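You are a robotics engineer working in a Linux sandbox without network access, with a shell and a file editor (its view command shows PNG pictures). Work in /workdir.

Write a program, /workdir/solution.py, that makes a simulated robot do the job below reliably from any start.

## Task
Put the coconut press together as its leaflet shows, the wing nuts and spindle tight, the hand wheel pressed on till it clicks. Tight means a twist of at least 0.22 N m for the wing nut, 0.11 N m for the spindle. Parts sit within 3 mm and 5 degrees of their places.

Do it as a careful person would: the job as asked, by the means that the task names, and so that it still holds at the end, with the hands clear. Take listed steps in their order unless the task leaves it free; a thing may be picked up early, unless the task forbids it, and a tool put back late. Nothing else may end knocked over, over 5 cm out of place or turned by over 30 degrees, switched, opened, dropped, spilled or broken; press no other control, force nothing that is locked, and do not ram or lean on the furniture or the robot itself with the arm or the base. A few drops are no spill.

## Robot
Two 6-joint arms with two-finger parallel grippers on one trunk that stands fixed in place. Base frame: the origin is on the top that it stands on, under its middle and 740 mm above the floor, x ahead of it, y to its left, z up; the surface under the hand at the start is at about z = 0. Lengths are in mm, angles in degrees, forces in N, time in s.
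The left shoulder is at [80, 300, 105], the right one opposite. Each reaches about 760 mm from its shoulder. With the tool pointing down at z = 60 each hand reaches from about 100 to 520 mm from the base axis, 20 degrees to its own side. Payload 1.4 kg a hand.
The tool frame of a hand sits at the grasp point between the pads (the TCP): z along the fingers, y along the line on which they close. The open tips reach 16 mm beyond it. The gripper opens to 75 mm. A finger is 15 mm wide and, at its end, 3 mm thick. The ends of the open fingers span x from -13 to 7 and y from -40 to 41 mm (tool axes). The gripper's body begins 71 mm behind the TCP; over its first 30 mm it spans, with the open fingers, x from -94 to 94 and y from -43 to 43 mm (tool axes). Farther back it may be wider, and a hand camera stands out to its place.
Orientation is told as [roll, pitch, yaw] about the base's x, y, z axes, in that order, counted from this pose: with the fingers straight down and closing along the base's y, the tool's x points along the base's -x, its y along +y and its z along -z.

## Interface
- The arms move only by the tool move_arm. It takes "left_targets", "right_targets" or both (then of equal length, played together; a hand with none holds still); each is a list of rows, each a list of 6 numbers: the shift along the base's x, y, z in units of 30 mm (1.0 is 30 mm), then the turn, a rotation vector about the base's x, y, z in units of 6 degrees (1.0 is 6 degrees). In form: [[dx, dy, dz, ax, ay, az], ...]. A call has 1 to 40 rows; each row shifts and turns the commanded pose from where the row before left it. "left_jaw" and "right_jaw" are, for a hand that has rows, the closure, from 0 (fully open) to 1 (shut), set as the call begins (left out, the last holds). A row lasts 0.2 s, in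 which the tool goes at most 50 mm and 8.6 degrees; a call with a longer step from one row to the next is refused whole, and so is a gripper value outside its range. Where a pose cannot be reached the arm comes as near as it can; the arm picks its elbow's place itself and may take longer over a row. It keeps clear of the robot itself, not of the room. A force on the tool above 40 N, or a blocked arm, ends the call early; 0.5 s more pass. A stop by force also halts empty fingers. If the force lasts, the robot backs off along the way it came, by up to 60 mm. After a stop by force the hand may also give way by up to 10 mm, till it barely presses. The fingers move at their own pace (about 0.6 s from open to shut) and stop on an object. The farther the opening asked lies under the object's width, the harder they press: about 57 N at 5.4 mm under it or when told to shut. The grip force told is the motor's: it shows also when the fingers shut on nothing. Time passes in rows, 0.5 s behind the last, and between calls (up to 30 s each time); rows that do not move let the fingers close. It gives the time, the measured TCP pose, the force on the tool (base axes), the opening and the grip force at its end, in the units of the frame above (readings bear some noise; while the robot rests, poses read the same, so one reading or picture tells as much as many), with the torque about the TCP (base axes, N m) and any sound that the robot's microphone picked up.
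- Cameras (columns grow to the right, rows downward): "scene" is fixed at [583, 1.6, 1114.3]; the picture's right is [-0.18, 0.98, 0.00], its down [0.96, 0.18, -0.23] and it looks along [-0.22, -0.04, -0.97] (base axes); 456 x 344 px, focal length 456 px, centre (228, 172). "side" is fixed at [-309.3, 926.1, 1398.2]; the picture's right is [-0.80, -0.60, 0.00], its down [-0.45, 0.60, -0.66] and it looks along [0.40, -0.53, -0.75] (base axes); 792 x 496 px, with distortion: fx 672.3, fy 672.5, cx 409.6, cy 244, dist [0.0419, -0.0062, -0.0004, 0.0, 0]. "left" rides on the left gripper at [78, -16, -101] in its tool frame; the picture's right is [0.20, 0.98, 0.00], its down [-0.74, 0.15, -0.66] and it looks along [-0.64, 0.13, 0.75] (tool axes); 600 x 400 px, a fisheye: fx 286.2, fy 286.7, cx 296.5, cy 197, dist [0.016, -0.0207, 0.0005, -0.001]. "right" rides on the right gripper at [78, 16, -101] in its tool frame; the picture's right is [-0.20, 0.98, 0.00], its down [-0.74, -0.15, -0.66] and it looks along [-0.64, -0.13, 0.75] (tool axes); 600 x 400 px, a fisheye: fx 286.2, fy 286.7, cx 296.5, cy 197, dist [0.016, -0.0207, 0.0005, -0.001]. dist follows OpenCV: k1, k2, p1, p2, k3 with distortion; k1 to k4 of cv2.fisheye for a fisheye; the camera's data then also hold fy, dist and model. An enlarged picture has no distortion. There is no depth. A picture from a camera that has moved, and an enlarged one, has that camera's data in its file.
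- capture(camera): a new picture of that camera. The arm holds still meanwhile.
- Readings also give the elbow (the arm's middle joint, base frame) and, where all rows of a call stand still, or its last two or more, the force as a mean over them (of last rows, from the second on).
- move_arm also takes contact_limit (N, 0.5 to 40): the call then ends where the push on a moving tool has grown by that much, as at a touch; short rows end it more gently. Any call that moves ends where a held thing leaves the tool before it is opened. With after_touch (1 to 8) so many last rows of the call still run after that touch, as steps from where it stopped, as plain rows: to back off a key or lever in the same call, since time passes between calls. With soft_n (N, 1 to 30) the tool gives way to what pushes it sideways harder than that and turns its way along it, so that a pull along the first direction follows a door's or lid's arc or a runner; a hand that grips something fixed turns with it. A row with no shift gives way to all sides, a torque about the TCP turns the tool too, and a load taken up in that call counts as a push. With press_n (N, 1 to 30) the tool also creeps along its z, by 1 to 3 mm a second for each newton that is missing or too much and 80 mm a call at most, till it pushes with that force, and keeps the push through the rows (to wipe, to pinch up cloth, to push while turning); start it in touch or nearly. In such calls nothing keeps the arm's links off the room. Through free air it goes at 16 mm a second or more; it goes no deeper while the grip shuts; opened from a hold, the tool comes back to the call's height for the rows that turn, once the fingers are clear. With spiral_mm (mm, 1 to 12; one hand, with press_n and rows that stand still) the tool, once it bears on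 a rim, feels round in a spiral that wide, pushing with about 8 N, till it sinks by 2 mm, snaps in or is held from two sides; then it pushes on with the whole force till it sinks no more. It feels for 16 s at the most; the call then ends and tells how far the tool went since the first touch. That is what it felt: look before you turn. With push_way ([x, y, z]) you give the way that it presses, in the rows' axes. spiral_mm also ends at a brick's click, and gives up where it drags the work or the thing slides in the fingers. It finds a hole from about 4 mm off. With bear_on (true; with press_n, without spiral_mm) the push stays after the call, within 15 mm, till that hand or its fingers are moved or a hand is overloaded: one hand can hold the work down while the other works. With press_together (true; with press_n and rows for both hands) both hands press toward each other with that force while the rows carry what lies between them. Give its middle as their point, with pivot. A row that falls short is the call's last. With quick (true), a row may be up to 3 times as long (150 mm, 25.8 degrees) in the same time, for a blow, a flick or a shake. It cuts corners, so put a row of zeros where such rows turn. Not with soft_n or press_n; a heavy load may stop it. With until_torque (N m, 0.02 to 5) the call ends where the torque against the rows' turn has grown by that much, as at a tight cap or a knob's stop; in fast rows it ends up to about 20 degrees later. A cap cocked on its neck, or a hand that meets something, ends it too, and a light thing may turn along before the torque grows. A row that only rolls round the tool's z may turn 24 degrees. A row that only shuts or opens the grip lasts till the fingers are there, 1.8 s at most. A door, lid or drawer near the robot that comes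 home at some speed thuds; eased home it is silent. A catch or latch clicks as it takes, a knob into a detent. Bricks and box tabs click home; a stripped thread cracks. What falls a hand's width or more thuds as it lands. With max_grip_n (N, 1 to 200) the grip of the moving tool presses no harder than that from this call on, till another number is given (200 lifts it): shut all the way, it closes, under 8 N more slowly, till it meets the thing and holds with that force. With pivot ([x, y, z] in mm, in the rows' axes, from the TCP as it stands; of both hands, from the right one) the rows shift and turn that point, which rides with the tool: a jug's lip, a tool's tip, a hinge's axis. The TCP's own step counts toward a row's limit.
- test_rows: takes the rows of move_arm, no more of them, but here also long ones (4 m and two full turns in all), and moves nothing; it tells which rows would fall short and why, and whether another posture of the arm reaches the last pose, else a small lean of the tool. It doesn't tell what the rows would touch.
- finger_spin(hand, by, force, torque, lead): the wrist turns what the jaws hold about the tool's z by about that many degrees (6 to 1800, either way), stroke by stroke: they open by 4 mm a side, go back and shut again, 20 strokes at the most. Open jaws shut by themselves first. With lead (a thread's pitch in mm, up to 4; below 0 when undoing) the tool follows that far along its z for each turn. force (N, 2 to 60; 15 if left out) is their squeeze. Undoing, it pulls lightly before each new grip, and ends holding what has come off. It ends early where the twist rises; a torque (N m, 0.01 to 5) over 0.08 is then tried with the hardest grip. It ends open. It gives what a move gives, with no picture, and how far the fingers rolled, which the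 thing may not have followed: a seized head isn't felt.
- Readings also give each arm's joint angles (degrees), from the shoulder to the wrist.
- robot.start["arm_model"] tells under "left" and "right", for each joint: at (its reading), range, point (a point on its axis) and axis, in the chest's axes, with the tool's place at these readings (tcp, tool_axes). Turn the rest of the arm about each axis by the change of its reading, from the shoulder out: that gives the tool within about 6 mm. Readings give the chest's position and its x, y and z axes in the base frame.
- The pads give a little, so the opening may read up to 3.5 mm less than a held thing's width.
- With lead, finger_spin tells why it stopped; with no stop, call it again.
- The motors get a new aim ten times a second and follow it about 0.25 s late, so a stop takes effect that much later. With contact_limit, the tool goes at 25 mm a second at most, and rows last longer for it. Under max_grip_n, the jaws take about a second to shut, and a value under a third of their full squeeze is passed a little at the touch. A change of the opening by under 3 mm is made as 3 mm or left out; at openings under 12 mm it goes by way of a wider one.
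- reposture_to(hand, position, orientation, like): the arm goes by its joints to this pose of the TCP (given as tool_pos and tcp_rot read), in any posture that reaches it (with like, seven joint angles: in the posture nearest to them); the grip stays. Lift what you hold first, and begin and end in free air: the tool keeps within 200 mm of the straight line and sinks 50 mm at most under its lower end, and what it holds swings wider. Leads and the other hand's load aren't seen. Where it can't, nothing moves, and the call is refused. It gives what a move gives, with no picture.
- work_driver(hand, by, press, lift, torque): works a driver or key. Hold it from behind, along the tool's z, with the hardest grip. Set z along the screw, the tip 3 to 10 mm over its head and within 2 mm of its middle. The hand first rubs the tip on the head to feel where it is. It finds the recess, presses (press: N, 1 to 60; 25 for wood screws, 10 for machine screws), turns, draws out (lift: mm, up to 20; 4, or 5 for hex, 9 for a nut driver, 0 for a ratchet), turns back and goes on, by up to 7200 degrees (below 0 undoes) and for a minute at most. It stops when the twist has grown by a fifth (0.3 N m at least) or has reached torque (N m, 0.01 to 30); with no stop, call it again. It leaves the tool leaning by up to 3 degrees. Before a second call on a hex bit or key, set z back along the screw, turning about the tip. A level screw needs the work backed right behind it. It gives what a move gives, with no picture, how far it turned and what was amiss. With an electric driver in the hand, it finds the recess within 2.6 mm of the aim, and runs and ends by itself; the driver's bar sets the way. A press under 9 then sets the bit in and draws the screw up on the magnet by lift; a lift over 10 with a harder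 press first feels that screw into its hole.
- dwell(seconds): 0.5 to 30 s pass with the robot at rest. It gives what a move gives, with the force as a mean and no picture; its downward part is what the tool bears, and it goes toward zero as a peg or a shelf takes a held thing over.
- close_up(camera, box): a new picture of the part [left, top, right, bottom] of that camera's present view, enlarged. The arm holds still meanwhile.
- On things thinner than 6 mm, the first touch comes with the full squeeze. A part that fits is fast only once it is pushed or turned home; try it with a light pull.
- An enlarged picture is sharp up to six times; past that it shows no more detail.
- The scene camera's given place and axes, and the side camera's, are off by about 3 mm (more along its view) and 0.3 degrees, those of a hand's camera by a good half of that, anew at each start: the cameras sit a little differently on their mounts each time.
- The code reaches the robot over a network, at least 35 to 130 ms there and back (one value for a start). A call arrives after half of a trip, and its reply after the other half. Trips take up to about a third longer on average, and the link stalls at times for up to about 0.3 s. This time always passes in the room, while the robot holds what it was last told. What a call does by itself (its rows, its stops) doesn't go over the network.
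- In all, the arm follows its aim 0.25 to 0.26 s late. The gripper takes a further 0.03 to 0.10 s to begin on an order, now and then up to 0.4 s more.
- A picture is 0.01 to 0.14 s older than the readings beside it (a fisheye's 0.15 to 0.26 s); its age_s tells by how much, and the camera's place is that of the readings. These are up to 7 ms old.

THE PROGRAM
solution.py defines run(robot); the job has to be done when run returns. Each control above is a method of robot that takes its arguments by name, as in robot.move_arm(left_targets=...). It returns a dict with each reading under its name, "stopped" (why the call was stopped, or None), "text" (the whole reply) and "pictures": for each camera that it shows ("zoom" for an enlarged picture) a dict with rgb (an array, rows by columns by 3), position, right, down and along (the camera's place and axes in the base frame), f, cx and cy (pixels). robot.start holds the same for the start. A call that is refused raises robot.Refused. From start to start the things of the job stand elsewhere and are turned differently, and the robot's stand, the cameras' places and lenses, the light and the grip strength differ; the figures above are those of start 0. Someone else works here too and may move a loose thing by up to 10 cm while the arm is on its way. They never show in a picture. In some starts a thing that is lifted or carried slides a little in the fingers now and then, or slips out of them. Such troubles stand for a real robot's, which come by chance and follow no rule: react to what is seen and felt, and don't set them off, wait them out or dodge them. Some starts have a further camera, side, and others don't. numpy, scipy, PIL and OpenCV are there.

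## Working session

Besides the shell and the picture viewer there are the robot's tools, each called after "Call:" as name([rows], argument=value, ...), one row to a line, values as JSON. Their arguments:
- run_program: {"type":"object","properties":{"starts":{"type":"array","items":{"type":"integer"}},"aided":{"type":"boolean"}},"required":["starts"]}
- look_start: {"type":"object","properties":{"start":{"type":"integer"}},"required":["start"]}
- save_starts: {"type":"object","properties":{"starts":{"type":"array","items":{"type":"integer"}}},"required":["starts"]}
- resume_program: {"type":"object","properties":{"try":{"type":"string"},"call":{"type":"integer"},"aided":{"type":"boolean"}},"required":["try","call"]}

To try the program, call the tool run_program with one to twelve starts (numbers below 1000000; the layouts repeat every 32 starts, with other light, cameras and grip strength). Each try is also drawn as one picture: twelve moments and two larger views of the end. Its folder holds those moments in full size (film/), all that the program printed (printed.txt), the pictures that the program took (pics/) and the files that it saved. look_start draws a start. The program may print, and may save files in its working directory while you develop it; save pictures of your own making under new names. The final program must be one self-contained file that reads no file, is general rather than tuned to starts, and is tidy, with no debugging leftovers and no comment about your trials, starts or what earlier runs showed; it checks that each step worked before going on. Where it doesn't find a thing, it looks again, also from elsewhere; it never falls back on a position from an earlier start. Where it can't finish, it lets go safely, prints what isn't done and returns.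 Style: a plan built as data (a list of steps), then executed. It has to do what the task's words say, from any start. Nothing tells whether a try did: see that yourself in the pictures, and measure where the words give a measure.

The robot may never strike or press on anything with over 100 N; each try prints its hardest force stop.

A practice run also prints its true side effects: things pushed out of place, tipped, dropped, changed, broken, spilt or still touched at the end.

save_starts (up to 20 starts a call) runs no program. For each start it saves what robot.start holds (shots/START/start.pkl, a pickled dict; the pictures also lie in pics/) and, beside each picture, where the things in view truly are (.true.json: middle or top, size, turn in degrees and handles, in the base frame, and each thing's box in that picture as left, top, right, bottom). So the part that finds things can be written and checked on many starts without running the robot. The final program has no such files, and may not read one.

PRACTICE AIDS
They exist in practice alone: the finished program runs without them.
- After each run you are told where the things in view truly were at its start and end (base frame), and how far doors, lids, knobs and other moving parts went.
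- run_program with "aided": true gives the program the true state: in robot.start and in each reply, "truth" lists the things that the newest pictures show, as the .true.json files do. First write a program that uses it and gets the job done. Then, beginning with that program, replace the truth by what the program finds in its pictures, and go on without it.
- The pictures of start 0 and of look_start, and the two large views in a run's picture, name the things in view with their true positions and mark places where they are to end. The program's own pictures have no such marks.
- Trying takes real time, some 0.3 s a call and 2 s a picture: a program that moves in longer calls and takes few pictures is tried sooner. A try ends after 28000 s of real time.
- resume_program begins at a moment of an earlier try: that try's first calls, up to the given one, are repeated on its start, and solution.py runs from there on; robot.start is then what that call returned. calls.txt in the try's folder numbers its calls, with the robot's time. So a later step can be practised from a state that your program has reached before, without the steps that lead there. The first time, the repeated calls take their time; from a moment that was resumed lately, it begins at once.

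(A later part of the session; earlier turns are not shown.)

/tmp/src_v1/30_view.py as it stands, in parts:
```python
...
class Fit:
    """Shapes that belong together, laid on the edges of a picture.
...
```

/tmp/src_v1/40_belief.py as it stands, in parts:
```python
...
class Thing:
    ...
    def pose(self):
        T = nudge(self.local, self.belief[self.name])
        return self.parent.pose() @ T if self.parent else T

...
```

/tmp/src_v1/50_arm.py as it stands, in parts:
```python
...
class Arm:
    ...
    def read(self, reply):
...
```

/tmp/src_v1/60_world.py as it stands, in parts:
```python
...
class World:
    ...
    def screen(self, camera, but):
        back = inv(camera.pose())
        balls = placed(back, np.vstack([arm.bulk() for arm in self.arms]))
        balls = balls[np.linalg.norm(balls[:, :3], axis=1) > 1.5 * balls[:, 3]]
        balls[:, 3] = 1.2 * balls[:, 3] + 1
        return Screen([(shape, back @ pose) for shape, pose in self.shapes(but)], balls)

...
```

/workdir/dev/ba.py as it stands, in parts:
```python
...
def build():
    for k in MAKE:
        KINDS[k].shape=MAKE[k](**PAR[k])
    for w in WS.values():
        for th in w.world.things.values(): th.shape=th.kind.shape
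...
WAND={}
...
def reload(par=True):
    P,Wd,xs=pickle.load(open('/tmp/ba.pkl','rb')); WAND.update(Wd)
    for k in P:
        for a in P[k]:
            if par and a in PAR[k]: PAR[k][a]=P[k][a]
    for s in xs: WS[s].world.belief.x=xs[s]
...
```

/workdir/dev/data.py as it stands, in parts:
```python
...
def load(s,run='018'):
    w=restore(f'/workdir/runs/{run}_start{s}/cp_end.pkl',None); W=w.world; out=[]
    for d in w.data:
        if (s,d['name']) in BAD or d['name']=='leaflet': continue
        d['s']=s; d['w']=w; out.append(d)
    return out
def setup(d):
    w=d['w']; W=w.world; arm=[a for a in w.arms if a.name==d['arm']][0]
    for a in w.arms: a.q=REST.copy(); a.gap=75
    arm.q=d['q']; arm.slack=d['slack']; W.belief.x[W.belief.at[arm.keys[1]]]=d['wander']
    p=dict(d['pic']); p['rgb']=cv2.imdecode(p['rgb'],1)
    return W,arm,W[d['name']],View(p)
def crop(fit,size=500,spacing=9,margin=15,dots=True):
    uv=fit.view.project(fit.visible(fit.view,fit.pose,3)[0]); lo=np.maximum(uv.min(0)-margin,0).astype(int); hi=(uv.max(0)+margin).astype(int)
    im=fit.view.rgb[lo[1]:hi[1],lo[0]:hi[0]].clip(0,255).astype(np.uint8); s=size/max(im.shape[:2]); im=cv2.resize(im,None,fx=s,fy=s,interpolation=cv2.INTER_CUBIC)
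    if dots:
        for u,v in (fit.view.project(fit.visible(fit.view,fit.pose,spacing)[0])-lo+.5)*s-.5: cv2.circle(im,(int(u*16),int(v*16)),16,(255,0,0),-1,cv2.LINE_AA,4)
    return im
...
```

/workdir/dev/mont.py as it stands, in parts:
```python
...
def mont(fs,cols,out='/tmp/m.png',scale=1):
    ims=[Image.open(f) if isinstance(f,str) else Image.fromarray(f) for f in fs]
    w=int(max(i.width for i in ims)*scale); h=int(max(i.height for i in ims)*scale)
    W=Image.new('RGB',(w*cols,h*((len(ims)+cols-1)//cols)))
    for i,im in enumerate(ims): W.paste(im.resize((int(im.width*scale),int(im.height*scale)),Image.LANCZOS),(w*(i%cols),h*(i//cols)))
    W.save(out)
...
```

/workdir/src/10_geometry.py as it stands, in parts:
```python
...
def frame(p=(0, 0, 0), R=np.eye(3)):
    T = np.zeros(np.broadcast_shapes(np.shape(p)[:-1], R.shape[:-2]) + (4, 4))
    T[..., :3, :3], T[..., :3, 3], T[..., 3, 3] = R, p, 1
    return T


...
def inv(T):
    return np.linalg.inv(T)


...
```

```bash
cd /workdir && cat src/70_plan.py src/80_moves.py src/85_skills.py src/90_main.py
```

```text
# ---------------------------------------------------------------- keeping clear, and choosing grips

class Room:
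    """What one arm has to keep clear of, but for some things; extra shapes count as well."""

    def __init__(self, world, arm, but=(), extra=()):
        self.arm = arm
        shapes = world.shapes((*but, arm.held)) + world.clutter + list(extra)
        self.shapes = [(shape, inv(pose), apply(pose, shape.centre)) for shape, pose in shapes]
        self.other = np.vstack([other.bulk() for other in world.arms if other is not arm])
        self.other = self.other[self.other[:, 3] > 9]
        reach = np.vstack([AREA[world.top > 0], [(0, -410)]] + [apply(pose, shape.corners)[:, :2]
                                                                for shape, pose in world.shapes()])
        self.far, self.right = max(reach[:, 0].max(), 600) + 10, reach[:, 1].min() - 80

    def gaps(self, balls):
        points = balls[..., :3].reshape(-1, 3)
        gaps = np.minimum(points[:, 2], np.minimum(self.far - points[:, 0], points[:, 1] - self.right))
        square = (points ** 2).sum(1)
        for shape, back, centre in self.shapes:
            near = np.flatnonzero(square - 2 * points @ centre + centre @ centre < (shape.radius + shape.NEAR) ** 2)
            gaps[near] = np.minimum(gaps[near], shape.distance(apply(back, points[near])))
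        near = np.flatnonzero(((points > self.other[:, :3].min(0) - 130)
                               & (points < self.other[:, :3].max(0) + 130)).all(1))
        for *centre, radius in self.other:
            gaps[near] = np.minimum(gaps[near], np.linalg.norm(points[near] - centre, axis=1) - radius - 15)
        return gaps.reshape(balls.shape[:-1]) - balls[..., 3]

    def spare(self, q, gap):
        """The arm's clearance for close work, in multiples of what each part of it needs."""
        balls = self.arm.balls(q, gap)[..., :-2, :]
        return (self.gaps(balls) / np.interp(balls[..., 3], (2, 8, 20, 46), (1.6, 4, 7, 12))).min(-1)

    def clearance(self, q):
        """The clearance in mm of the arm and its load."""
        arm = self.arm
        balls = arm.balls(q, arm.gap)[..., :-2, :]
        if arm.held:
            skin = apply(inv(arm.pose()) @ arm.held.pose(), arm.held.shape.skin)
            balls = np.concatenate([balls, placed(chain(q, arm.base)[0], np.c_[skin, np.full(len(skin), 3)])], -2)
        return self.gaps(balls).min(-1)

    def passable(self, a, b, ends, margin):
        """Is the straight way between two sets of joint angles free? Near the route's ends less room will do."""
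        q = np.linspace(a, b, int(travel(a, b) / 14) + 2)
        need = np.min([np.minimum(margin, clear - 3 + 0.15 * travel(q, end)) for end, clear in ends], axis=0)
        return (self.clearance(q) > need).all()

    def route(self, goal, margin=20):
        """True joint angles that lead from where the arm is to goal."""
        arm, random = self.arm, np.random.default_rng(0)
        start = joints_for(arm.pose(), arm.base)
        ends = [(q, self.clearance(q)) for q in (start, goal)]
        if self.passable(start, goal, ends, margin):
            return [goal]
        for count, spread in ((60, 0.6), (160, 1.0), (300, 1.8)):
            share = random.uniform(-0.3, 1.3, (count, 1)).clip(0, 1)
            vias = start + share * (goal - start) + spread * random.normal(size=(count, 6)) * [8, 12, 14, 14, 10, 18]
            vias += spread * random.uniform(size=(count, 1)) * [0, -35, 0, 8, 0, 0]
            vias = vias.clip(LOW + arm.bias + 5, HIGH + arm.bias - 5)
            nodes = np.vstack([start, goal, vias[(self.clearance(vias) > margin) & (arm.ease(vias) > 0)]])
            lean = chain(nodes, arm.base)[0][:, 2, :3]
            cost = travel(nodes[:, None], nodes) + 40 + 300 * np.linalg.norm(lean[:, None] - lean, axis=2)
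            free = set()
            for _ in range(6 * count):
                length, before = dijkstra(cost, indices=1, return_predecessors=True)
                if np.isinf(length[0]):
                    break
                legs = [(0, before[0])]
                while legs[-1][1] != 1:
                    legs.append((legs[-1][1], before[legs[-1][1]]))
                for i, j in legs:
                    if (i, j) not in free and not self.passable(nodes[i], nodes[j], ends, margin):
                        cost[i, j] = cost[j, i] = 0
                        break
                    free.add((i, j))
                else:
                    return [nodes[j] for _, j in legs]
        if margin > 8:
            return self.route(goal, margin / 2)
        raise Trouble("no free way for the arm")

    def merits(self, tools, gap, lifts):
        """How good tool poses are to work at, coming straight from above; above zero they will do."""
        q = joints_for(shifted(tools[..., None, :, :], np.outer(lifts, Z)), self.arm.base)
        merit = np.minimum((self.arm.ease(q).min(-1) - 2.5) / 14, 1)
        ease = merit.copy()
        for k in range(len(lifts)):
            left = merit > 0
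            if left.any():
                merit[left] = np.minimum(merit[left], (self.spare(q[left][:, k], gap) - 1) / 1.5)
        return np.where(merit > 0, merit + 0.3 * ease, -1)


def travel(a, b):
    """About how far the hand goes between two sets of joint angles, in mm."""
    return np.linalg.norm((a - b) * [7, 6, 5, 3.5, 3, 2], axis=-1)


class Grips:
    """Ways to take a part: tool frames in the part's frame, with the jaws leaning about their closing line.

    sites: (x, y, direction of closing); floor: the height in the part that the fingertips reach down to.
    """
    PAD = np.array([-1.0, 0, 9])

    def __init__(self, width, sites, floor, force, play=11, tilts=range(-20, 61, 10), about=None):
        self.width, self.force, self.opening = width, force, min(width + 2 * play, OPENING)
        self.frames, self.tilts = [], []
        for (x, y, yaw), tilt in itertools.product(sites, tilts):
            R = rot(Z * (yaw - 90)) @ rot(-Y * tilt) @ DOWN
            z = about or floor + 7 * np.cos(np.radians(tilt)) + 7.5 * abs(np.sin(np.radians(tilt)))
            self.frames.append(frame([x, y, z] - R @ self.PAD, R))
            self.tilts.append(tilt)
        self.frames, self.tilts = np.array(self.frames), np.array(self.tilts)


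def turns(step):
    """Frames turned about z, all the way round."""
    return frame(R=spin(2, np.arange(0, 360, step)))


def alike(kind):
    """The turns about its z that leave a part as it is."""
    return turns(360 / kind.fold if kind.fold else 15)


def on_wall(radius, angles):
    return [(radius * np.cos(np.radians(a)), radius * np.sin(np.radians(a)), a + flip)
            for a in angles for flip in (0, 180)]


MIDDLE = [(0, 0, 90)]
GRIPS = {
    "beaker": Grips(52, MIDDLE, 23, 12, play=9),
    "pan": Grips(3, on_wall(64.5, [a for a in range(0, 360, 15) if abs(a - 270) > 20]), 6, 45, play=7,
                 tilts=range(-20, 31, 10)),
    "sieve": Grips(16, MIDDLE, 7, 30),
    "bag": Grips(23, MIDDLE, 54.5, 20),
    "cylinder": Grips(3, on_wall(46.3, [0]), 73, 45, play=8),
    "piston": Grips(24, MIDDLE, 29.5, 40),
    "crossbar": Grips(32, MIDDLE, 3, 50),
    "nut": Grips(20.8, MIDDLE, 3.5, 40),
    "spindle": Grips(27.4, MIDDLE, None, 50, tilts=[*range(-90, -29, 10), *range(30, 91, 5)], about=57),
    "wheel": Grips(49, [(0, 0, 30)], None, 50, about=19.5),
}
# ---------------------------------------------------------------- getting about, and finding things

class Scout:
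    """Moves the arms through free air, and keeps the picture of the table up to date."""
    PARKINGS = ((45, 0), (0, 40), (70, 15), (20, -12))         # turns of the left and the right arm

    def __init__(self, robot):
        self.world, self.random = World(robot), np.random.default_rng(1)
        self.arms = self.world.arms

    def drive(self, arm, joints, last=None, **options):
        """Go round all that is in the way to true joint angles; last is the reading to end at."""
        route = Room(self.world, arm).route(joints, 20 if arm.calibrated else 40)
        path = [q - arm.bias for q in route]
        arm.glide(path if last is None else path[:-1] + [last], **options)

    def go(self, arm, goal, **options):
        self.drive(arm, joints_for(goal, arm.base), arm.readings_for(goal), **options)

    def park(self, arm, turn=None):
        turn = self.PARKINGS[0][self.arms.index(arm)] if turn is None else turn
        rest = REST + turn * np.eye(6)[0]
        if travel(arm.q + arm.bias, rest) > 60:
            self.drive(arm, rest, pace=46)

    def viewpoint(self, arm, target, distance, steep=1.0, scatter=0.0):
        """True joint angles from which the hand's camera sees the target past its fingers; None if there are none."""
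        camera, room, count = arm.camera.pose(), Room(self.world, arm), 3000
        camera = inv(arm.pose()) @ camera
        turn, pitch, side = self.random.uniform((-180, -80, -35), (180, 30, 35), (count, 3)).T
        R = spin(2, turn) @ spin(1, pitch) @ spin(0, side) @ DOWN
        sight = R @ unit(camera[:3, 2] - 0.25 * camera[:3, 1])
        eyes = target - distance * self.random.uniform(0.8, 1.3, (count, 1)) * sight
        q = joints_for(frame(eyes - R @ camera[:3, 3], R), arm.base)
        merit = -steep * sight[:, 2] - travel(q, arm.q) / 5000 * (not scatter) + scatter * self.random.random(count)
        left = np.flatnonzero((arm.ease(q) > 8) & (sight[:, 2] < -0.4))
        left = left[np.argsort(-merit[left])][:200]
        for k in left[room.clearance(q[left]) > (30 if arm.calibrated else 55)] if len(left) else ():
            if not any(shape.hides(apply(inv(pose), [target + 25 * Z]), apply(inv(pose), eyes[k]))[0]
                       for shape, pose in self.world.fixtures):
                return q[k]
        return None

    def calibrate(self, arm):
        """Learn the arm's errors from views of the things near it."""
        world, views = self.world, 0
        places = sorted((thing.pose()[:3, 3] for thing in world.things.values() if thing.known),
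                        key=lambda p: np.linalg.norm(p - arm.base - [300, 0, -100]))
        stand = world["stand"].pose()[:3, 3]
        for target in [(stand + places[0]) / 2, *places[:5]]:
            q = self.viewpoint(arm, target, 330)
            if q is not None:
                self.drive(arm, q, gap=OPENING)
                if world.orient(arm):
                    arm.calibrated, views = True, views + 1
                    trace("calibrated", arm.name, arm.bias)
                    if views == 2:
                        break
        if not arm.calibrated:
            raise Trouble(f"the {arm.name} hand's camera recognises nothing")

    def missing(self):
        return [thing for thing in self.world.things.values() if not thing.known]

    def sweep(self):
        """Search the fixed cameras' views for what is missing, and measure it with each of them."""
        world, sought = self.world, self.missing()
        for camera in world.fixed:
            if self.missing():
                world.find(camera, self.missing())
            for thing in world.things.values():
                if thing.known and thing not in world.met[camera.name] and world.look_at(camera, thing):
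                    world.met[camera.name].add(thing)

    def begin(self):
        world = self.world
        for arm in self.arms:
            world.check_mount(arm)
        world.find(world.fixed[0], [world["stand"], world["leaflet"]])
        for turns_ in self.PARKINGS:
            for arm, turn in zip(self.arms, turns_):
                self.park(arm, turn)
            self.sweep()
            if not self.missing():
                break
# ---------------------------------------------------------------- picking and placing

class Step:
    """A part and its seat: (x, y, z) on a support, with the turn about the vertical free or not.

    gates: the heights above the seat at which the part has to pass something closely;
    slack: how exactly it has to be aimed there; finish: the Worker's method that ends the step.
    """

    def __init__(self, part, support, seat, gates, slack, free=True, finish="set_down", beside=()):
        self.part, self.support, self.offset, self.gates, self.slack = part, support, frame(seat), gates, slack
        self.free, self.finish, self.beside = free, finish, beside


class Worker(Scout):
    IN_HAND = [3, 1, 3, 3, 5, 3]

    def seat(self, step):
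        return self.world[step.support].pose() @ step.offset

    def hover(self, thing, tool):
        """The lift of the tool at which its fingertips are well above the thing."""
        return apply(thing.pose(), thing.shape.corners)[:, 2].max() - tool[2, 3] + 42

    def pick_merits(self, arm, thing, pose, extra=()):
        """Merits of each grip (rows) at each of the part's like turns (columns)."""
        grips = GRIPS[thing.name.split()[-1]]
        room = Room(self.world, arm, (thing,), [(thing.shape, pose), *extra])
        tools = pose @ alike(thing.kind) @ grips.frames[:, None]
        return room.merits(tools, grips.opening, (0, 22, 55)) - np.abs(tools[..., 2, 1]) * 3

    def place_merits(self, arm, step):
        thing, seat = self.world[step.part], self.seat(step)
        grips, ways = GRIPS[thing.name.split()[-1]], turns(15) if step.free else alike(thing.kind)
        room = Room(self.world, arm, (thing,), [(thing.shape, seat)] if not step.free else [])
        top = max(step.gates)
        return room.merits(seat @ ways @ grips.frames[:, None], grips.opening, (0, top / 2 + 6, top + 22)), ways

    def choose(self, step):
        """The best arm and grip for a step: (merit, arm, tool in the part's frame, its turn at the seat)."""
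        thing, choices = self.world[step.part], []
        grips = GRIPS[thing.name.split()[-1]]
        for arm in self.arms:
            pick, (place, ways) = self.pick_merits(arm, thing, thing.pose()), self.place_merits(arm, step)
            merit = np.minimum(pick.max(1), place.max(1))
            merit = np.where(merit > 0, merit + 0.2 * (pick.max(1) + place.max(1)) - np.abs(grips.tilts) / 200 + 1, merit)
            g = merit.argmax()
            like = alike(thing.kind)[pick[g].argmax()]
            choices.append((merit[g], arm, like @ grips.frames[g], ways[place[g].argmax()] @ inv(like)))
            trace("choose", arm.name, merit[g], pick[g].max(), place[g].max(), "tilt", grips.tilts[g], pick.max(), place.max())
        return max(choices, key=lambda choice: choice[0])

    def pick(self, arm, thing, grip):
        world, grips = self.world, GRIPS[thing.name.split()[-1]]
        tool = lambda lift: shifted(thing.pose() @ grip, lift * Z)
        high = self.hover(thing, tool(0))
        self.go(arm, tool(high), gap=grips.opening)
        world.orient(arm)
        for lift in (high - 20, 0):
            if not world.look_at(arm.camera, thing):
                raise Trouble(f"the {thing.name} is not where it was")
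            if lift == 0:
                arm.settle(tool(high - 20), Grips.PAD, [2, 2, 4, 2, 2, 2])
            arm.glide(arm.line(tool(lift)), pace=10)
        world.look_at(arm.camera, thing)
        arm.settle(tool(0), Grips.PAD, [1.2, 1.2, 1, 2, 2, 2])
        arm.jaws(0, rows=7, max_grip_n=grips.force)
        trace("gripped", thing.name, arm.gap, arm.squeeze)
        if not grips.width - 4.5 < arm.gap < grips.width + 4:
            raise Trouble(f"the fingers did not get the {thing.name}")
        arm.held = thing
        thing.hang_on(arm, [0.8, 1.2, 0.8, 1.5, 1.5, 1.5], self.IN_HAND)
        arm.glide(arm.line(shifted(arm.pose(), 35 * Z)), pace=12)
        self.check_hold(arm)

    def check_hold(self, arm):
        thing = arm.held
        self.world.belief.loosen(thing.name, [0.1, 0.05, 0.1, 0.1, 0.2, 0.1])
        if not self.world.look_at(arm.camera, thing):
            raise Trouble(f"the {thing.name} is not in the hand")
        trace("hold", thing.name, arm.gap, arm.squeeze, self.world.belief[thing.name])

    def measure(self, arm, step):
        """Look at the held part and at its seat with every camera that can see them."""
        world, thing = self.world, arm.held
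        around = [world[name] for name in (step.support, *step.beside)]
        self.check_hold(arm)
        points = np.vstack([apply(T, thing.shape.corners * [1.25, 1.25, 1]) for T in (thing.pose(), self.seat(step))])
        world.look(arm.camera, around, points)
        for camera in world.fixed:
            world.look(camera, [*around, thing], points)
        T, spread = thing.seen_from(world[step.support])
        trace("relative", thing.name, (inv(step.offset) @ T)[:3, 3], lean_of(T), yaw_of(T), "sd", np.sqrt(np.diag(spread)))

    def height(self, step):
        return (inv(self.seat(step)) @ self.world[step.part].pose())[2, 3]

    def bring(self, arm, step, way):
        """Carry the held part over its seat and lower it through its gates."""
        thing = arm.held
        tool = lambda lift: shifted(self.seat(step) @ way @ inv(thing.pose()) @ arm.pose(), lift * Z)
        self.go(arm, tool(step.gates[0] + 22))
        self.world.orient(arm)
        self.measure(arm, step)
        for gate in step.gates:
            for attempt in range(5):
                arm.glide(arm.line(tool(gate + 4)), pace=8, free=gate == step.gates[0])
                for _ in range(3):
                    self.measure(arm, step)
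                    foot = (inv(arm.pose()) @ thing.pose())[:3, 3]
                    if not arm.settle(tool(gate + 4), foot, [step.slack, step.slack, 2, 1, 1, 1.5]):
                        break
                arm.glide(arm.line(tool(max(gate - 7, -2))), pace=5, free=False)
                self.check_hold(arm)
                trace("gate", gate, self.height(step), arm.force, (inv(self.seat(step)) @ thing.pose())[:2, 3])
                if self.height(step) < gate - 3:
                    break
            else:
                raise Trouble(f"the {thing.name} does not go in")
        return tool

    def set_down(self, arm, step, tool):
        thing, world = arm.held, self.world
        goal = self.height(step)
        for _ in range(20):
            before, goal = self.height(step), max(goal - 5, -3)
            arm.glide(arm.line(tool(goal)), pace=5, free=False, still=2)
            trace("down", goal, self.height(step), arm.force, (inv(self.seat(step)) @ thing.pose())[:2, 3])
            if goal <= -3 or self.height(step) > goal + 5:
                break
        self.measure(arm, step)
        self.release(arm, world["stand"])
        for camera in (arm.camera, *world.fixed):
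            world.look_at(camera, thing, [world[step.support]])
        T = inv(self.seat(step)) @ thing.pose()
        trace("placed", thing.name, T[:3, 3], lean_of(T), yaw_of(T), "in stand", (inv(world["stand"].pose()) @ thing.pose())[:3, 3])

    def release(self, arm, parent):
        thing = arm.held
        arm.jaws(arm.gap, rows=1) if False else None
        thing.hang_on(parent, [0.7, 0.7, 0.7, 0.7, 0.7, 1], [2, 2, 2, 2, 2, 2])
        arm.held = None
        arm.jaws(GRIPS[thing.name.split()[-1]].opening, rows=3)
        arm.glide(arm.line(shifted(arm.pose(), (self.hover(thing, arm.pose()) - 10) * Z)), pace=12)

    def fit_part(self, step):
        thing = self.world[step.part]
        merit, arm, grip, way = self.choose(step)
        if merit <= 0:
            raise Trouble(f"no grip takes the {thing.name} to its seat")
        for other in self.arms:
            if other is not arm:
                self.park(other)
        self.pick(arm, thing, grip)
        getattr(self, step.finish)(arm, step, self.bring(arm, step, way))
# ---------------------------------------------------------------- the job

PLAN = [
    Step("beaker", "stand", (0, RING_Y, PLATE), (48, 5.5), 0.7),
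    Step("pan", "stand", (0, 0, DECK), (13,), 0.9, free=False),
    Step("sieve", "pan", (0, 0, 2.7), (8,), 0.8),
    Step("bag", "sieve", (0, 0, 3.6), (18,), 0.7, beside=("pan",)),
    Step("cylinder", "pan", (0, 0, 2.7), (70, 10), 0.9, beside=("bag",)),
    Step("piston", "cylinder", (0, 0, 50), (37,), 0.7),
    Step("crossbar", "stand", (0, 0, SHOULDER), (26,), 0.6, free=False),
]
```

```bash
cd /workdir && cat dev/ba.py dev/data.py dev/lib.py dev/harness.py dev/t_plan.py dev/mk.sh dev/ov.sh dev/truth.py
```

```text
exec(open('/workdir/dev/data.py').read()); exec(open('/workdir/dev/shapes1.py').read())
import inspect, scipy.sparse as sp, scipy.sparse.linalg as sl
from scipy.spatial import cKDTree
PAR={k:{n:p.default for n,p in inspect.signature(f).parameters.items()} for k,f in MAKE.items()}; PAR0=copy.deepcopy(PAR)
D=sum([load(s) for s in (0,3,12,22)],[]); WS={d['s']:d['w'] for d in D}
def build():
    for k in MAKE:
        KINDS[k].shape=MAKE[k](**PAR[k])
    for w in WS.values():
        for th in w.world.things.values(): th.shape=th.kind.shape
idx={}; n=0
def slot(key,size):
    global n
    if key not in idx: idx[key]=np.arange(n,n+size); n+=size
    return idx[key]
for k in MAKE: slot(k,len(PAR[k]))
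WAND={}
for d in D: WAND.setdefault((d['s'],d['view']),d['wander'].copy()); slot((d['s'],d['view']),6)
for s,w in WS.items():
    B=w.world.belief
    for a in w.arms: slot((s,a.keys[0]),27); slot((s,a.name),6)
    for nm,th in w.world.things.items():
        slot((s,nm),6); T=th.pose()@inv(th.rest); th.local=flat(T[0,3],T[1,3],yaw_of(T))@th.rest; B.x[B.at[nm]]=0
def save(): pickle.dump((PAR,WAND,{s:w.world.belief.x for s,w in WS.items()}),open('/tmp/ba.pkl','wb'))
def reload(par=True):
    P,Wd,xs=pickle.load(open('/tmp/ba.pkl','rb')); WAND.update(Wd)
    for k in P:
        for a in P[k]:
            if par and a in PAR[k]: PAR[k][a]=P[k][a]
    for s in xs: WS[s].world.belief.x=xs[s]
def sweep(ppm,reach,free=True,search=False):
    build(); H=np.zeros((n,n),np.float64); g=np.zeros(n); stats={}
    VAR={k:[MAKE[k](**{**PAR[k],a:PAR[k][a]+.03}) for a in PAR[k]] for k in MAKE} if free else None
    for d in D:
        d['wander']=WAND[d['s'],d['view']]; W,arm,th,v=setup(d); k=th.name.split()[-1]; B=W.belief
        fn=lambda: inv(arm.camera.pose())@th.pose(); T,J=B.slope(fn,th.keys+arm.camera.keys)
        f=Fit(v,[(th.shape,frame())],T,W.screen(arm.camera,(th,))); P,_,_=f.visible(v,T,12)
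        if len(P)<5: continue
        v=v.halved(max(0,int(round(np.log2(v.f[0]/np.median(P[:,2])/ppm))))); P,N,E=f.visible(v,T)
        if len(P)<15: continue
        o,c=v.find_edges(v.project(P),N,reach); w=c/(1+(o/reach*1.3)**2)**2*.5; M=np.einsum('ni,nij->nj',N,v.motion(P,T[:3,3])); scale=v.f[0]/np.median(P[:,2])
        stats.setdefault(k,[]).append((np.mean(c*(np.abs(o)<.25*scale+.6)),len(P)))
        cols=[]; A=[]
        for key,bk in (((d['s'],arm.keys[0]),arm.keys[0]),((d['s'],d['view']),arm.keys[1]),((d['s'],arm.name),arm.name),((d['s'],th.name),th.name)):
            cols.append(idx[key]); A.append(M@J[:,B.at[bk]])
        if free:
            p=apply(inv(T),P); eye=inv(T)[:3,3]; G=M[:,:3]@T[:3,:3]; Dm=np.zeros((len(p),len(VAR[k])))
            for i,sh in enumerate(VAR[k]):
                P2,W2,E2=sh.outline(eye); j=cKDTree(np.c_[P2,E2*100]).query(np.c_[p,E*100])[1]; dd=P2[j]-p; al=(dd*W2[j]).sum(1,keepdims=True); dd=dd-al*W2[j]
                dd[(np.linalg.norm(dd,axis=1)>.1)|(E2[j]!=E)]=0; Dm[:,i]=(dd*G).sum(1)/.03*(np.abs(al[:,0])<.15)
            cols.append(idx[k]); A.append(Dm)
        cols=np.concatenate(cols); A=np.hstack(A); e=np.unique(E,return_inverse=True)[1]; S=np.zeros((e.max()+1,A.shape[1]+2)); np.add.at(S,e,w[:,None]*np.c_[A,o,np.ones(len(o))])
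        sh=S[:,:-2].T/(S[:,-1]+(.12*scale+.1)**-2)
        H[np.ix_(cols,cols)]+=A.T@(w[:,None]*A)-sh@S[:,:-2]; g[cols]+=A.T@(w*o)-sh@S[:,-2]
    def prior(key,x,sig): i=idx[key]; H[i,i]+=1/np.square(sig); g[i]-=x/np.square(sig)
    for k in MAKE: prior(k,np.array([PAR[k][a]-PAR0[k][a] for a in PAR[k]]),np.full(len(PAR[k]),1. if free else 1e-3) if free else 1e3)
    if not free:
        for k in MAKE: H[idx[k],idx[k]]+=1e6
    for key,x in WAND.items(): prior(key,x,Arm.WANDER)
    for s,w in WS.items():
        B=w.world.belief
        for a in w.arms: prior((s,a.keys[0]),B[a.keys[0]],Arm.ERRORS); prior((s,a.name),B[a.name],np.array([1.8]*3+[.22]*3))
        for nm,th in w.world.things.items(): prior((s,nm),B[nm],np.array([9,9,.02,.01,.01,5]) if nm!='spindle' else np.array([9,9,.3,.4,.4,5]))
    x=np.linalg.solve(H,g)
    for k in MAKE:
        for a,dx in zip(PAR[k],x[idx[k]]): PAR[k][a]+=dx
    for key in WAND: WAND[key]=WAND[key]+x[idx[key]]
    for s,w in WS.items():
        B=w.world.belief
        for key in [k for a in w.arms for k in (a.keys[0],a.name)]+list(w.world.things): B.x[B.at[key]]+=x[idx[s,key]]
    print(ppm,reach,{k:round(float(np.average(np.array(v)[:,0],weights=np.array(v)[:,1])),2) for k,v in stats.items()},'wander',np.array(list(WAND.values())).std(0),flush=True); save(); return H
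def report(H=None):
    sd=np.sqrt(np.diag(np.linalg.inv(H))) if H is not None else np.zeros(n)
    for k in MAKE: print(k,', '.join('%s=%.2f'%(a,v)+('?' if e>.15 else '') for (a,v),e in zip(PAR[k].items(),sd[idx[k]])))
exec(open('/workdir/dev/lib.py').read())
_t=trace; exec(open('/workdir/dev/harness.py').read()); trace=_t
BAD={(3,'spindle'),(22,'spindle'),(22,'wheel')}
def load(s,run='018'):
    w=restore(f'/workdir/runs/{run}_start{s}/cp_end.pkl',None); W=w.world; out=[]
    for d in w.data:
        if (s,d['name']) in BAD or d['name']=='leaflet': continue
        d['s']=s; d['w']=w; out.append(d)
    return out
def setup(d):
    w=d['w']; W=w.world; arm=[a for a in w.arms if a.name==d['arm']][0]
    for a in w.arms: a.q=REST.copy(); a.gap=75
    arm.q=d['q']; arm.slack=d['slack']; W.belief.x[W.belief.at[arm.keys[1]]]=d['wander']
    p=dict(d['pic']); p['rgb']=cv2.imdecode(p['rgb'],1)
    return W,arm,W[d['name']],View(p)
def crop(fit,size=500,spacing=9,margin=15,dots=True):
    uv=fit.view.project(fit.visible(fit.view,fit.pose,3)[0]); lo=np.maximum(uv.min(0)-margin,0).astype(int); hi=(uv.max(0)+margin).astype(int)
    im=fit.view.rgb[lo[1]:hi[1],lo[0]:hi[0]].clip(0,255).astype(np.uint8); s=size/max(im.shape[:2]); im=cv2.resize(im,None,fx=s,fy=s,interpolation=cv2.INTER_CUBIC)
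    if dots:
        for u,v in (fit.view.project(fit.visible(fit.view,fit.pose,spacing)[0])-lo+.5)*s-.5: cv2.circle(im,(int(u*16),int(v*16)),16,(255,0,0),-1,cv2.LINE_AA,4)
    return im
def quick(d,sig=(1.2,1.2,1.2,.3,.3,.3)):
    W,arm,th,v=setup(d); pose=inv(arm.camera.pose())@th.pose()
    f=Fit(v,[(th.shape,frame())],pose,W.screen(arm.camera,(th,))); S=np.diag(np.square(sig)); f.search(S); f.refine(S); f.start=pose; return f
import sys,pickle,glob,time; sys.path.insert(0,'/workdir/dev')
for f in sorted(glob.glob('/workdir/src/*.py')): exec(compile(open(f).read(),f,'exec'))
import truth
from mont import mont
np.set_printoptions(precision=2,suppress=True,linewidth=220)
NM={'press stand':'stand','drip pan':'pan','sieve disc':'sieve','pulp bag':'bag','press cylinder':'cylinder','piston':'piston','enamel beaker':'beaker','spindle block':'block','wing nut':'nut','crossbar':'crossbar','hand wheel':'wheel','spindle':'spindle','press leaflet':'leaflet'}
def truepose(t):
    if t['name']=='press leaflet': return flat(*t['centre'][:2],t['yaw']+90)
    return flat(*t['centre'][:2],t['yaw'])@frame((0,{'press stand':29.25,'drip pan':16}.get(t['name'],0),0))
def trace(*a,**k): pass
class Fake:
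    Refused=Exception
    def __init__(s,start): s.start=start
    def capture(s,camera): return {'pictures':{camera:s.start['pictures'][camera]}}
def start(s): return pickle.load(open(f'/workdir/shots/{s}/start.pkl','rb'))
import json
from PIL import Image
def pic(run,n,cam=None):
    f=[f for f in glob.glob(f'/workdir/runs/{run}/pics/%03d_*.png'%n) if cam is None or cam in f][0]
    d=json.load(open(f[:-4]+'.json')); d['rgb']=np.array(Image.open(f).convert('RGB')); return d
def over(fit,scale=2,spacing=5,box=None):
    im=fit.view.rgb.clip(0,255).astype(np.uint8); im=cv2.resize(im,None,fx=scale,fy=scale,interpolation=cv2.INTER_CUBIC)
    for u,v in (fit.view.project(fit.visible(fit.view,fit.pose,spacing)[0])+.5)*scale-.5: cv2.circle(im,(int(u*16),int(v*16)),14,(255,0,0),-1,cv2.LINE_AA,4)
    return im if box is None else im[int(box[1]*scale):int(box[3]*scale),int(box[0]*scale):int(box[2]*scale)]
def mock(s,cls=None):
    w=(cls or Worker)(Fake(start(s))); W=w.world; nuts=['first nut','second nut']
    for t in truth.things(s):
        if t['name'] in NM:
            n=NM[t['name']]; n=nuts.pop(0) if n=='nut' else n
            T=truepose(t); W.stand_up(W[n],W[n].kind.rests[0],T[0,3],T[1,3],yaw_of(T),1)
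    if not W["leaflet"].known: W.stand_up(W["leaflet"],frame(),644,W["stand"].pose()[1,3]+20,0,1)
    for a,turn in zip(w.arms,(45,0)): a.q=REST+turn*np.eye(6)[0]; a.calibrated=True
    return w

# ---- development harness
import pickle, time, traceback, os
np.set_printoptions(precision=2, suppress=True, linewidth=250)
NM = {'press stand':'stand','drip pan':'pan','sieve disc':'sieve','pulp bag':'bag','press cylinder':'cylinder','piston':'piston','enamel beaker':'beaker','spindle block':'block','wing nut':'nut','crossbar':'crossbar','hand wheel':'wheel','spindle':'spindle','press leaflet':'leaflet'}
DEV = dict(n=0, t=0.0, ov=0, truth={}, t0=time.time(), file=None, moves=[], pic=0)
class Log:
    def __init__(s, robot, first=0):
        s.r = robot; s.start = robot.start; s.Refused = robot.Refused; s.spent = {}; DEV['n'] = first; s.note(robot.start)
    def note(s, r):
        DEV['t'] = r.get('time', DEV['t']); DEV['pic'] += len(r.get('pictures') or {})
        tr = r.get('truth') or []
        if isinstance(tr, dict): tr = tr.get('things', [])
        for nm in {t['name'] for t in tr}:
            if nm in NM: DEV['truth'][NM[nm]] = [(DEV['n'], t) for t in tr if t['name'] == nm]
    def __getattr__(s, n):
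        def f(**k):
            t = time.time(); r = getattr(s.r, n)(**k); a = s.spent.setdefault(n, [0, 0]); a[0] += 1; a[1] += time.time() - t
            DEV['n'] += 1; s.note(r)
            if n not in ('capture', 'close_up'):
                DEV['moves'].append((DEV['n'], n, k, {a: b for a, b in r.items() if a != 'pictures'}))
                for key in r:
                    if 'sound' in key or 'hear' in key: trace('SOUND', key, r[key])
            return r
        return f
    def save(s):
        pickle.dump(DEV['moves'], open('moves.pkl', 'wb')); print({k: (v[0], round(v[1])) for k, v in s.spent.items()}, 'real', round(time.time() - DEV['t0']), 'cpu', round(time.process_time()), 'sim', DEV['t'])
def fmt(a):
    if isinstance(a, (float, np.floating)): return '%.2f' % a
    if isinstance(a, (np.ndarray, tuple, list)):
        try: return '[' + ' '.join('%.2f' % v for v in np.ravel(np.array(a, float))) + ']'
        except Exception: pass
    return str(a)
def trace(*a, fit=None):
    if DEV['file'] is None: DEV['file'] = open('trace.txt', 'w')
    tag = ''
    if fit is not None:
        DEV['ov'] += 1; tag = ' ov%04d' % DEV['ov']
        im = np.ascontiguousarray(fit.view.rgb.clip(0, 255).astype(np.uint8)[..., ::-1])
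        p = fit.visible(fit.view, fit.pose, 7)[0]
        for u, v in fit.view.project(p): cv2.circle(im, (int(u * 16), int(v * 16)), 14, (0, 0, 255), -1, cv2.LINE_AA, 4)
        cv2.putText(im, '%d ' % DEV['ov'] + ' '.join(fmt(x) for x in a[:5]), (4, 16), 0, 0.55, (0, 255, 255), 1, cv2.LINE_AA)
        cv2.imwrite('ov%04d.jpg' % DEV['ov'], im, [cv2.IMWRITE_JPEG_QUALITY, 80])
    DEV['file'].write('%d %.0f ' % (DEV['n'], DEV['t']) + ' '.join(fmt(x) for x in a) + tag + '\n'); DEV['file'].flush()
def compare(world, names=None):
    for name, th in world.things.items():
        if names and name not in names: continue
        tr = DEV['truth'].get(name.split()[-1])
        if not th.known: trace('cmp', name, 'UNKNOWN'); continue
        T = th.pose(); c = apply(T, th.shape.centre)
        if not tr: trace('cmp', name, c, 'no truth'); continue
        n, t = min(tr, key=lambda e: np.linalg.norm(np.array(e[1]['centre']) - c))
        trace('cmp', name, c, 'err', c - t['centre'], 'yaw', yaw_of(T), t['yaw'], 'lean', lean_of(T), t['tilt'], 'at', n)
def shared():
    d = {('g', k): v for k, v in globals().items() if isinstance(v, type) and v.__module__ == Shape.__module__}
    d.update({('k', k): v for k, v in KINDS.items()}); d.update({('s', k): v.shape for k, v in KINDS.items()})
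    d.update({('m', 0): ARM_FOOT, ('m', 1): MAST}); return d
def checkpoint(obj, rb, tag):
    ids = {id(v): k for k, v in shared().items()}; ids[id(rb)] = ('r', 0)
    class P(pickle.Pickler):
        def persistent_id(s, o): return ids.get(id(o))
    for arm in obj.arms: arm.reply = {k: v for k, v in arm.reply.items() if k != 'pictures'}
    P(open('cp_%s.pkl' % tag.replace(' ', '_'), 'wb')).dump((DEV['n'], obj)); trace('CHECKPOINT', tag, DEV['n']); print('cp', tag, DEV['n'], end='; ')
def restore(path, rb):
    d = shared(); d['r', 0] = rb
    class U(pickle.Unpickler):
        def persistent_load(s, k): return d[k]
    DEV['n'], obj = U(open(path, 'rb')).load(); return obj
RESUME = None; LAST = 99
def run(robot):
    rb = Log(robot); w = None
    try:
        names = [s.part for s in PLAN]
        if RESUME:
            w = restore('/workdir/runs/%s/cp_%s.pkl' % (RESUME[0], RESUME[1].replace(' ', '_')), rb); first = names.index(RESUME[1])
        else:
            w = Worker(rb); w.begin(); first = 0
            for arm in w.arms:
                w.calibrate(arm); w.park(arm)
        for step in PLAN[first:LAST]:
            checkpoint(w, rb, step.part); w.fit_part(step); compare(w.world, [step.part, 'stand'])
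        checkpoint(w, rb, 'end')
    except Exception: traceback.print_exc()
    finally: rb.save()
#!/bin/bash
# mk.sh test.py [extra line]: build a development solution.py
cd /workdir; (for f in src/*.py; do cat $f; echo; echo; done; cat dev/harness.py; cat $1; echo "$2") > solution.py; python3 -c "import ast;ast.parse(open('/workdir/solution.py').read())"
#!/bin/bash
# ov.sh run cols scale n1 n2 ...
d=$1; c=$2; s=$3; shift 3; rm -f /tmp/m.png; python3 /workdir/dev/mont.py $c $s $(for n in "$@"; do printf "/workdir/runs/$d/ov%04d.jpg " $n; done)
import json,glob
def things(s):
    out=[]
    for f in glob.glob(f'/workdir/shots/{s}/pics/*.true.json'):
        for t in json.load(open(f))['things']:
            if not any(o['name']==t['name'] and o['centre']==t['centre'] for o in out): out.append(t)
    return out
```

View /workdir/start0/pics/000_side.png

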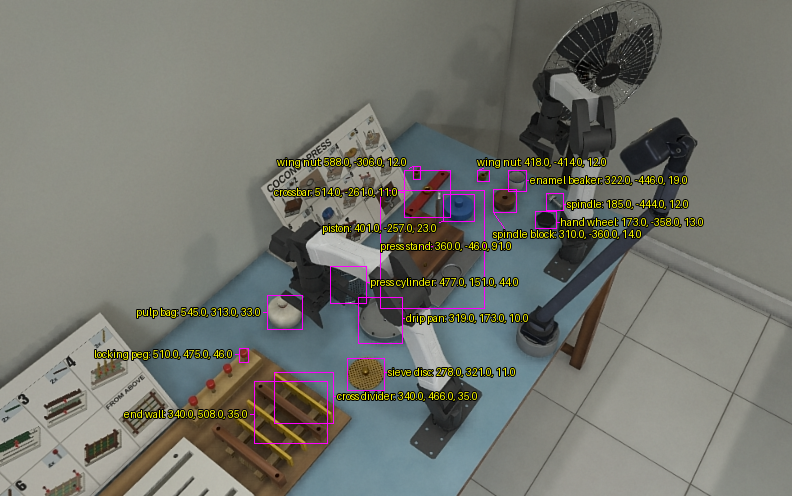

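```bash
cd /workdir && cat > /tmp/v.py <<'E'
exec(open('/workdir/dev/ba.py').read())
reload(); build()
ims=[]
S=[d for d in D if d['name']=='stand']
print(len(S))
for d in S[::max(1,len(S)//6)][:6]:
    d['wander']=WAND[d['s'],d['view']]; W,arm,th,v=setup(d)
    f=Fit(v,[(th.shape,frame())],inv(arm.camera.pose())@th.pose(),W.screen(arm.camera,(th,)))
    try: ims.append(crop(f,640,9))
    except Exception as e: print(e)
mont(ims,3) if False else None
import inspect; print(inspect.getsource(mont))
pickle.dump(ims,open('/tmp/ims.pkl','wb'))
E
python3 /tmp/v.py; cat dev/mont.py
```

```text
282
def mont(fs,cols,out='/tmp/m.png',scale=1):
    ims=[Image.open(f) if isinstance(f,str) else Image.fromarray(f) for f in fs]
    w=int(max(i.width for i in ims)*scale); h=int(max(i.height for i in ims)*scale)
    W=Image.new('RGB',(w*cols,h*((len(ims)+cols-1)//cols)))
    for i,im in enumerate(ims): W.paste(im.resize((int(im.width*scale),int(im.height*scale)),Image.LANCZOS),(w*(i%cols),h*(i//cols)))
    W.save(out)

import sys,glob
from PIL import Image
def mont(fs,cols,out='/tmp/m.png',scale=1):
    ims=[Image.open(f) if isinstance(f,str) else Image.fromarray(f) for f in fs]
    w=int(max(i.width for i in ims)*scale); h=int(max(i.height for i in ims)*scale)
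    W=Image.new('RGB',(w*cols,h*((len(ims)+cols-1)//cols)))
    for i,im in enumerate(ims): W.paste(im.resize((int(im.width*scale),int(im.height*scale)),Image.LANCZOS),(w*(i%cols),h*(i//cols)))
    W.save(out)
if __name__=='__main__': mont(sys.argv[3:],int(sys.argv[1]),scale=float(sys.argv[2]))
```

```bash
cd /workdir && rm -f /tmp/m.png && python3 -c "
import sys,pickle; sys.path.insert(0,'dev')
from mont import mont
mont(pickle.load(open('/tmp/ims.pkl','rb')),3)"
```

```text
(no output)
```

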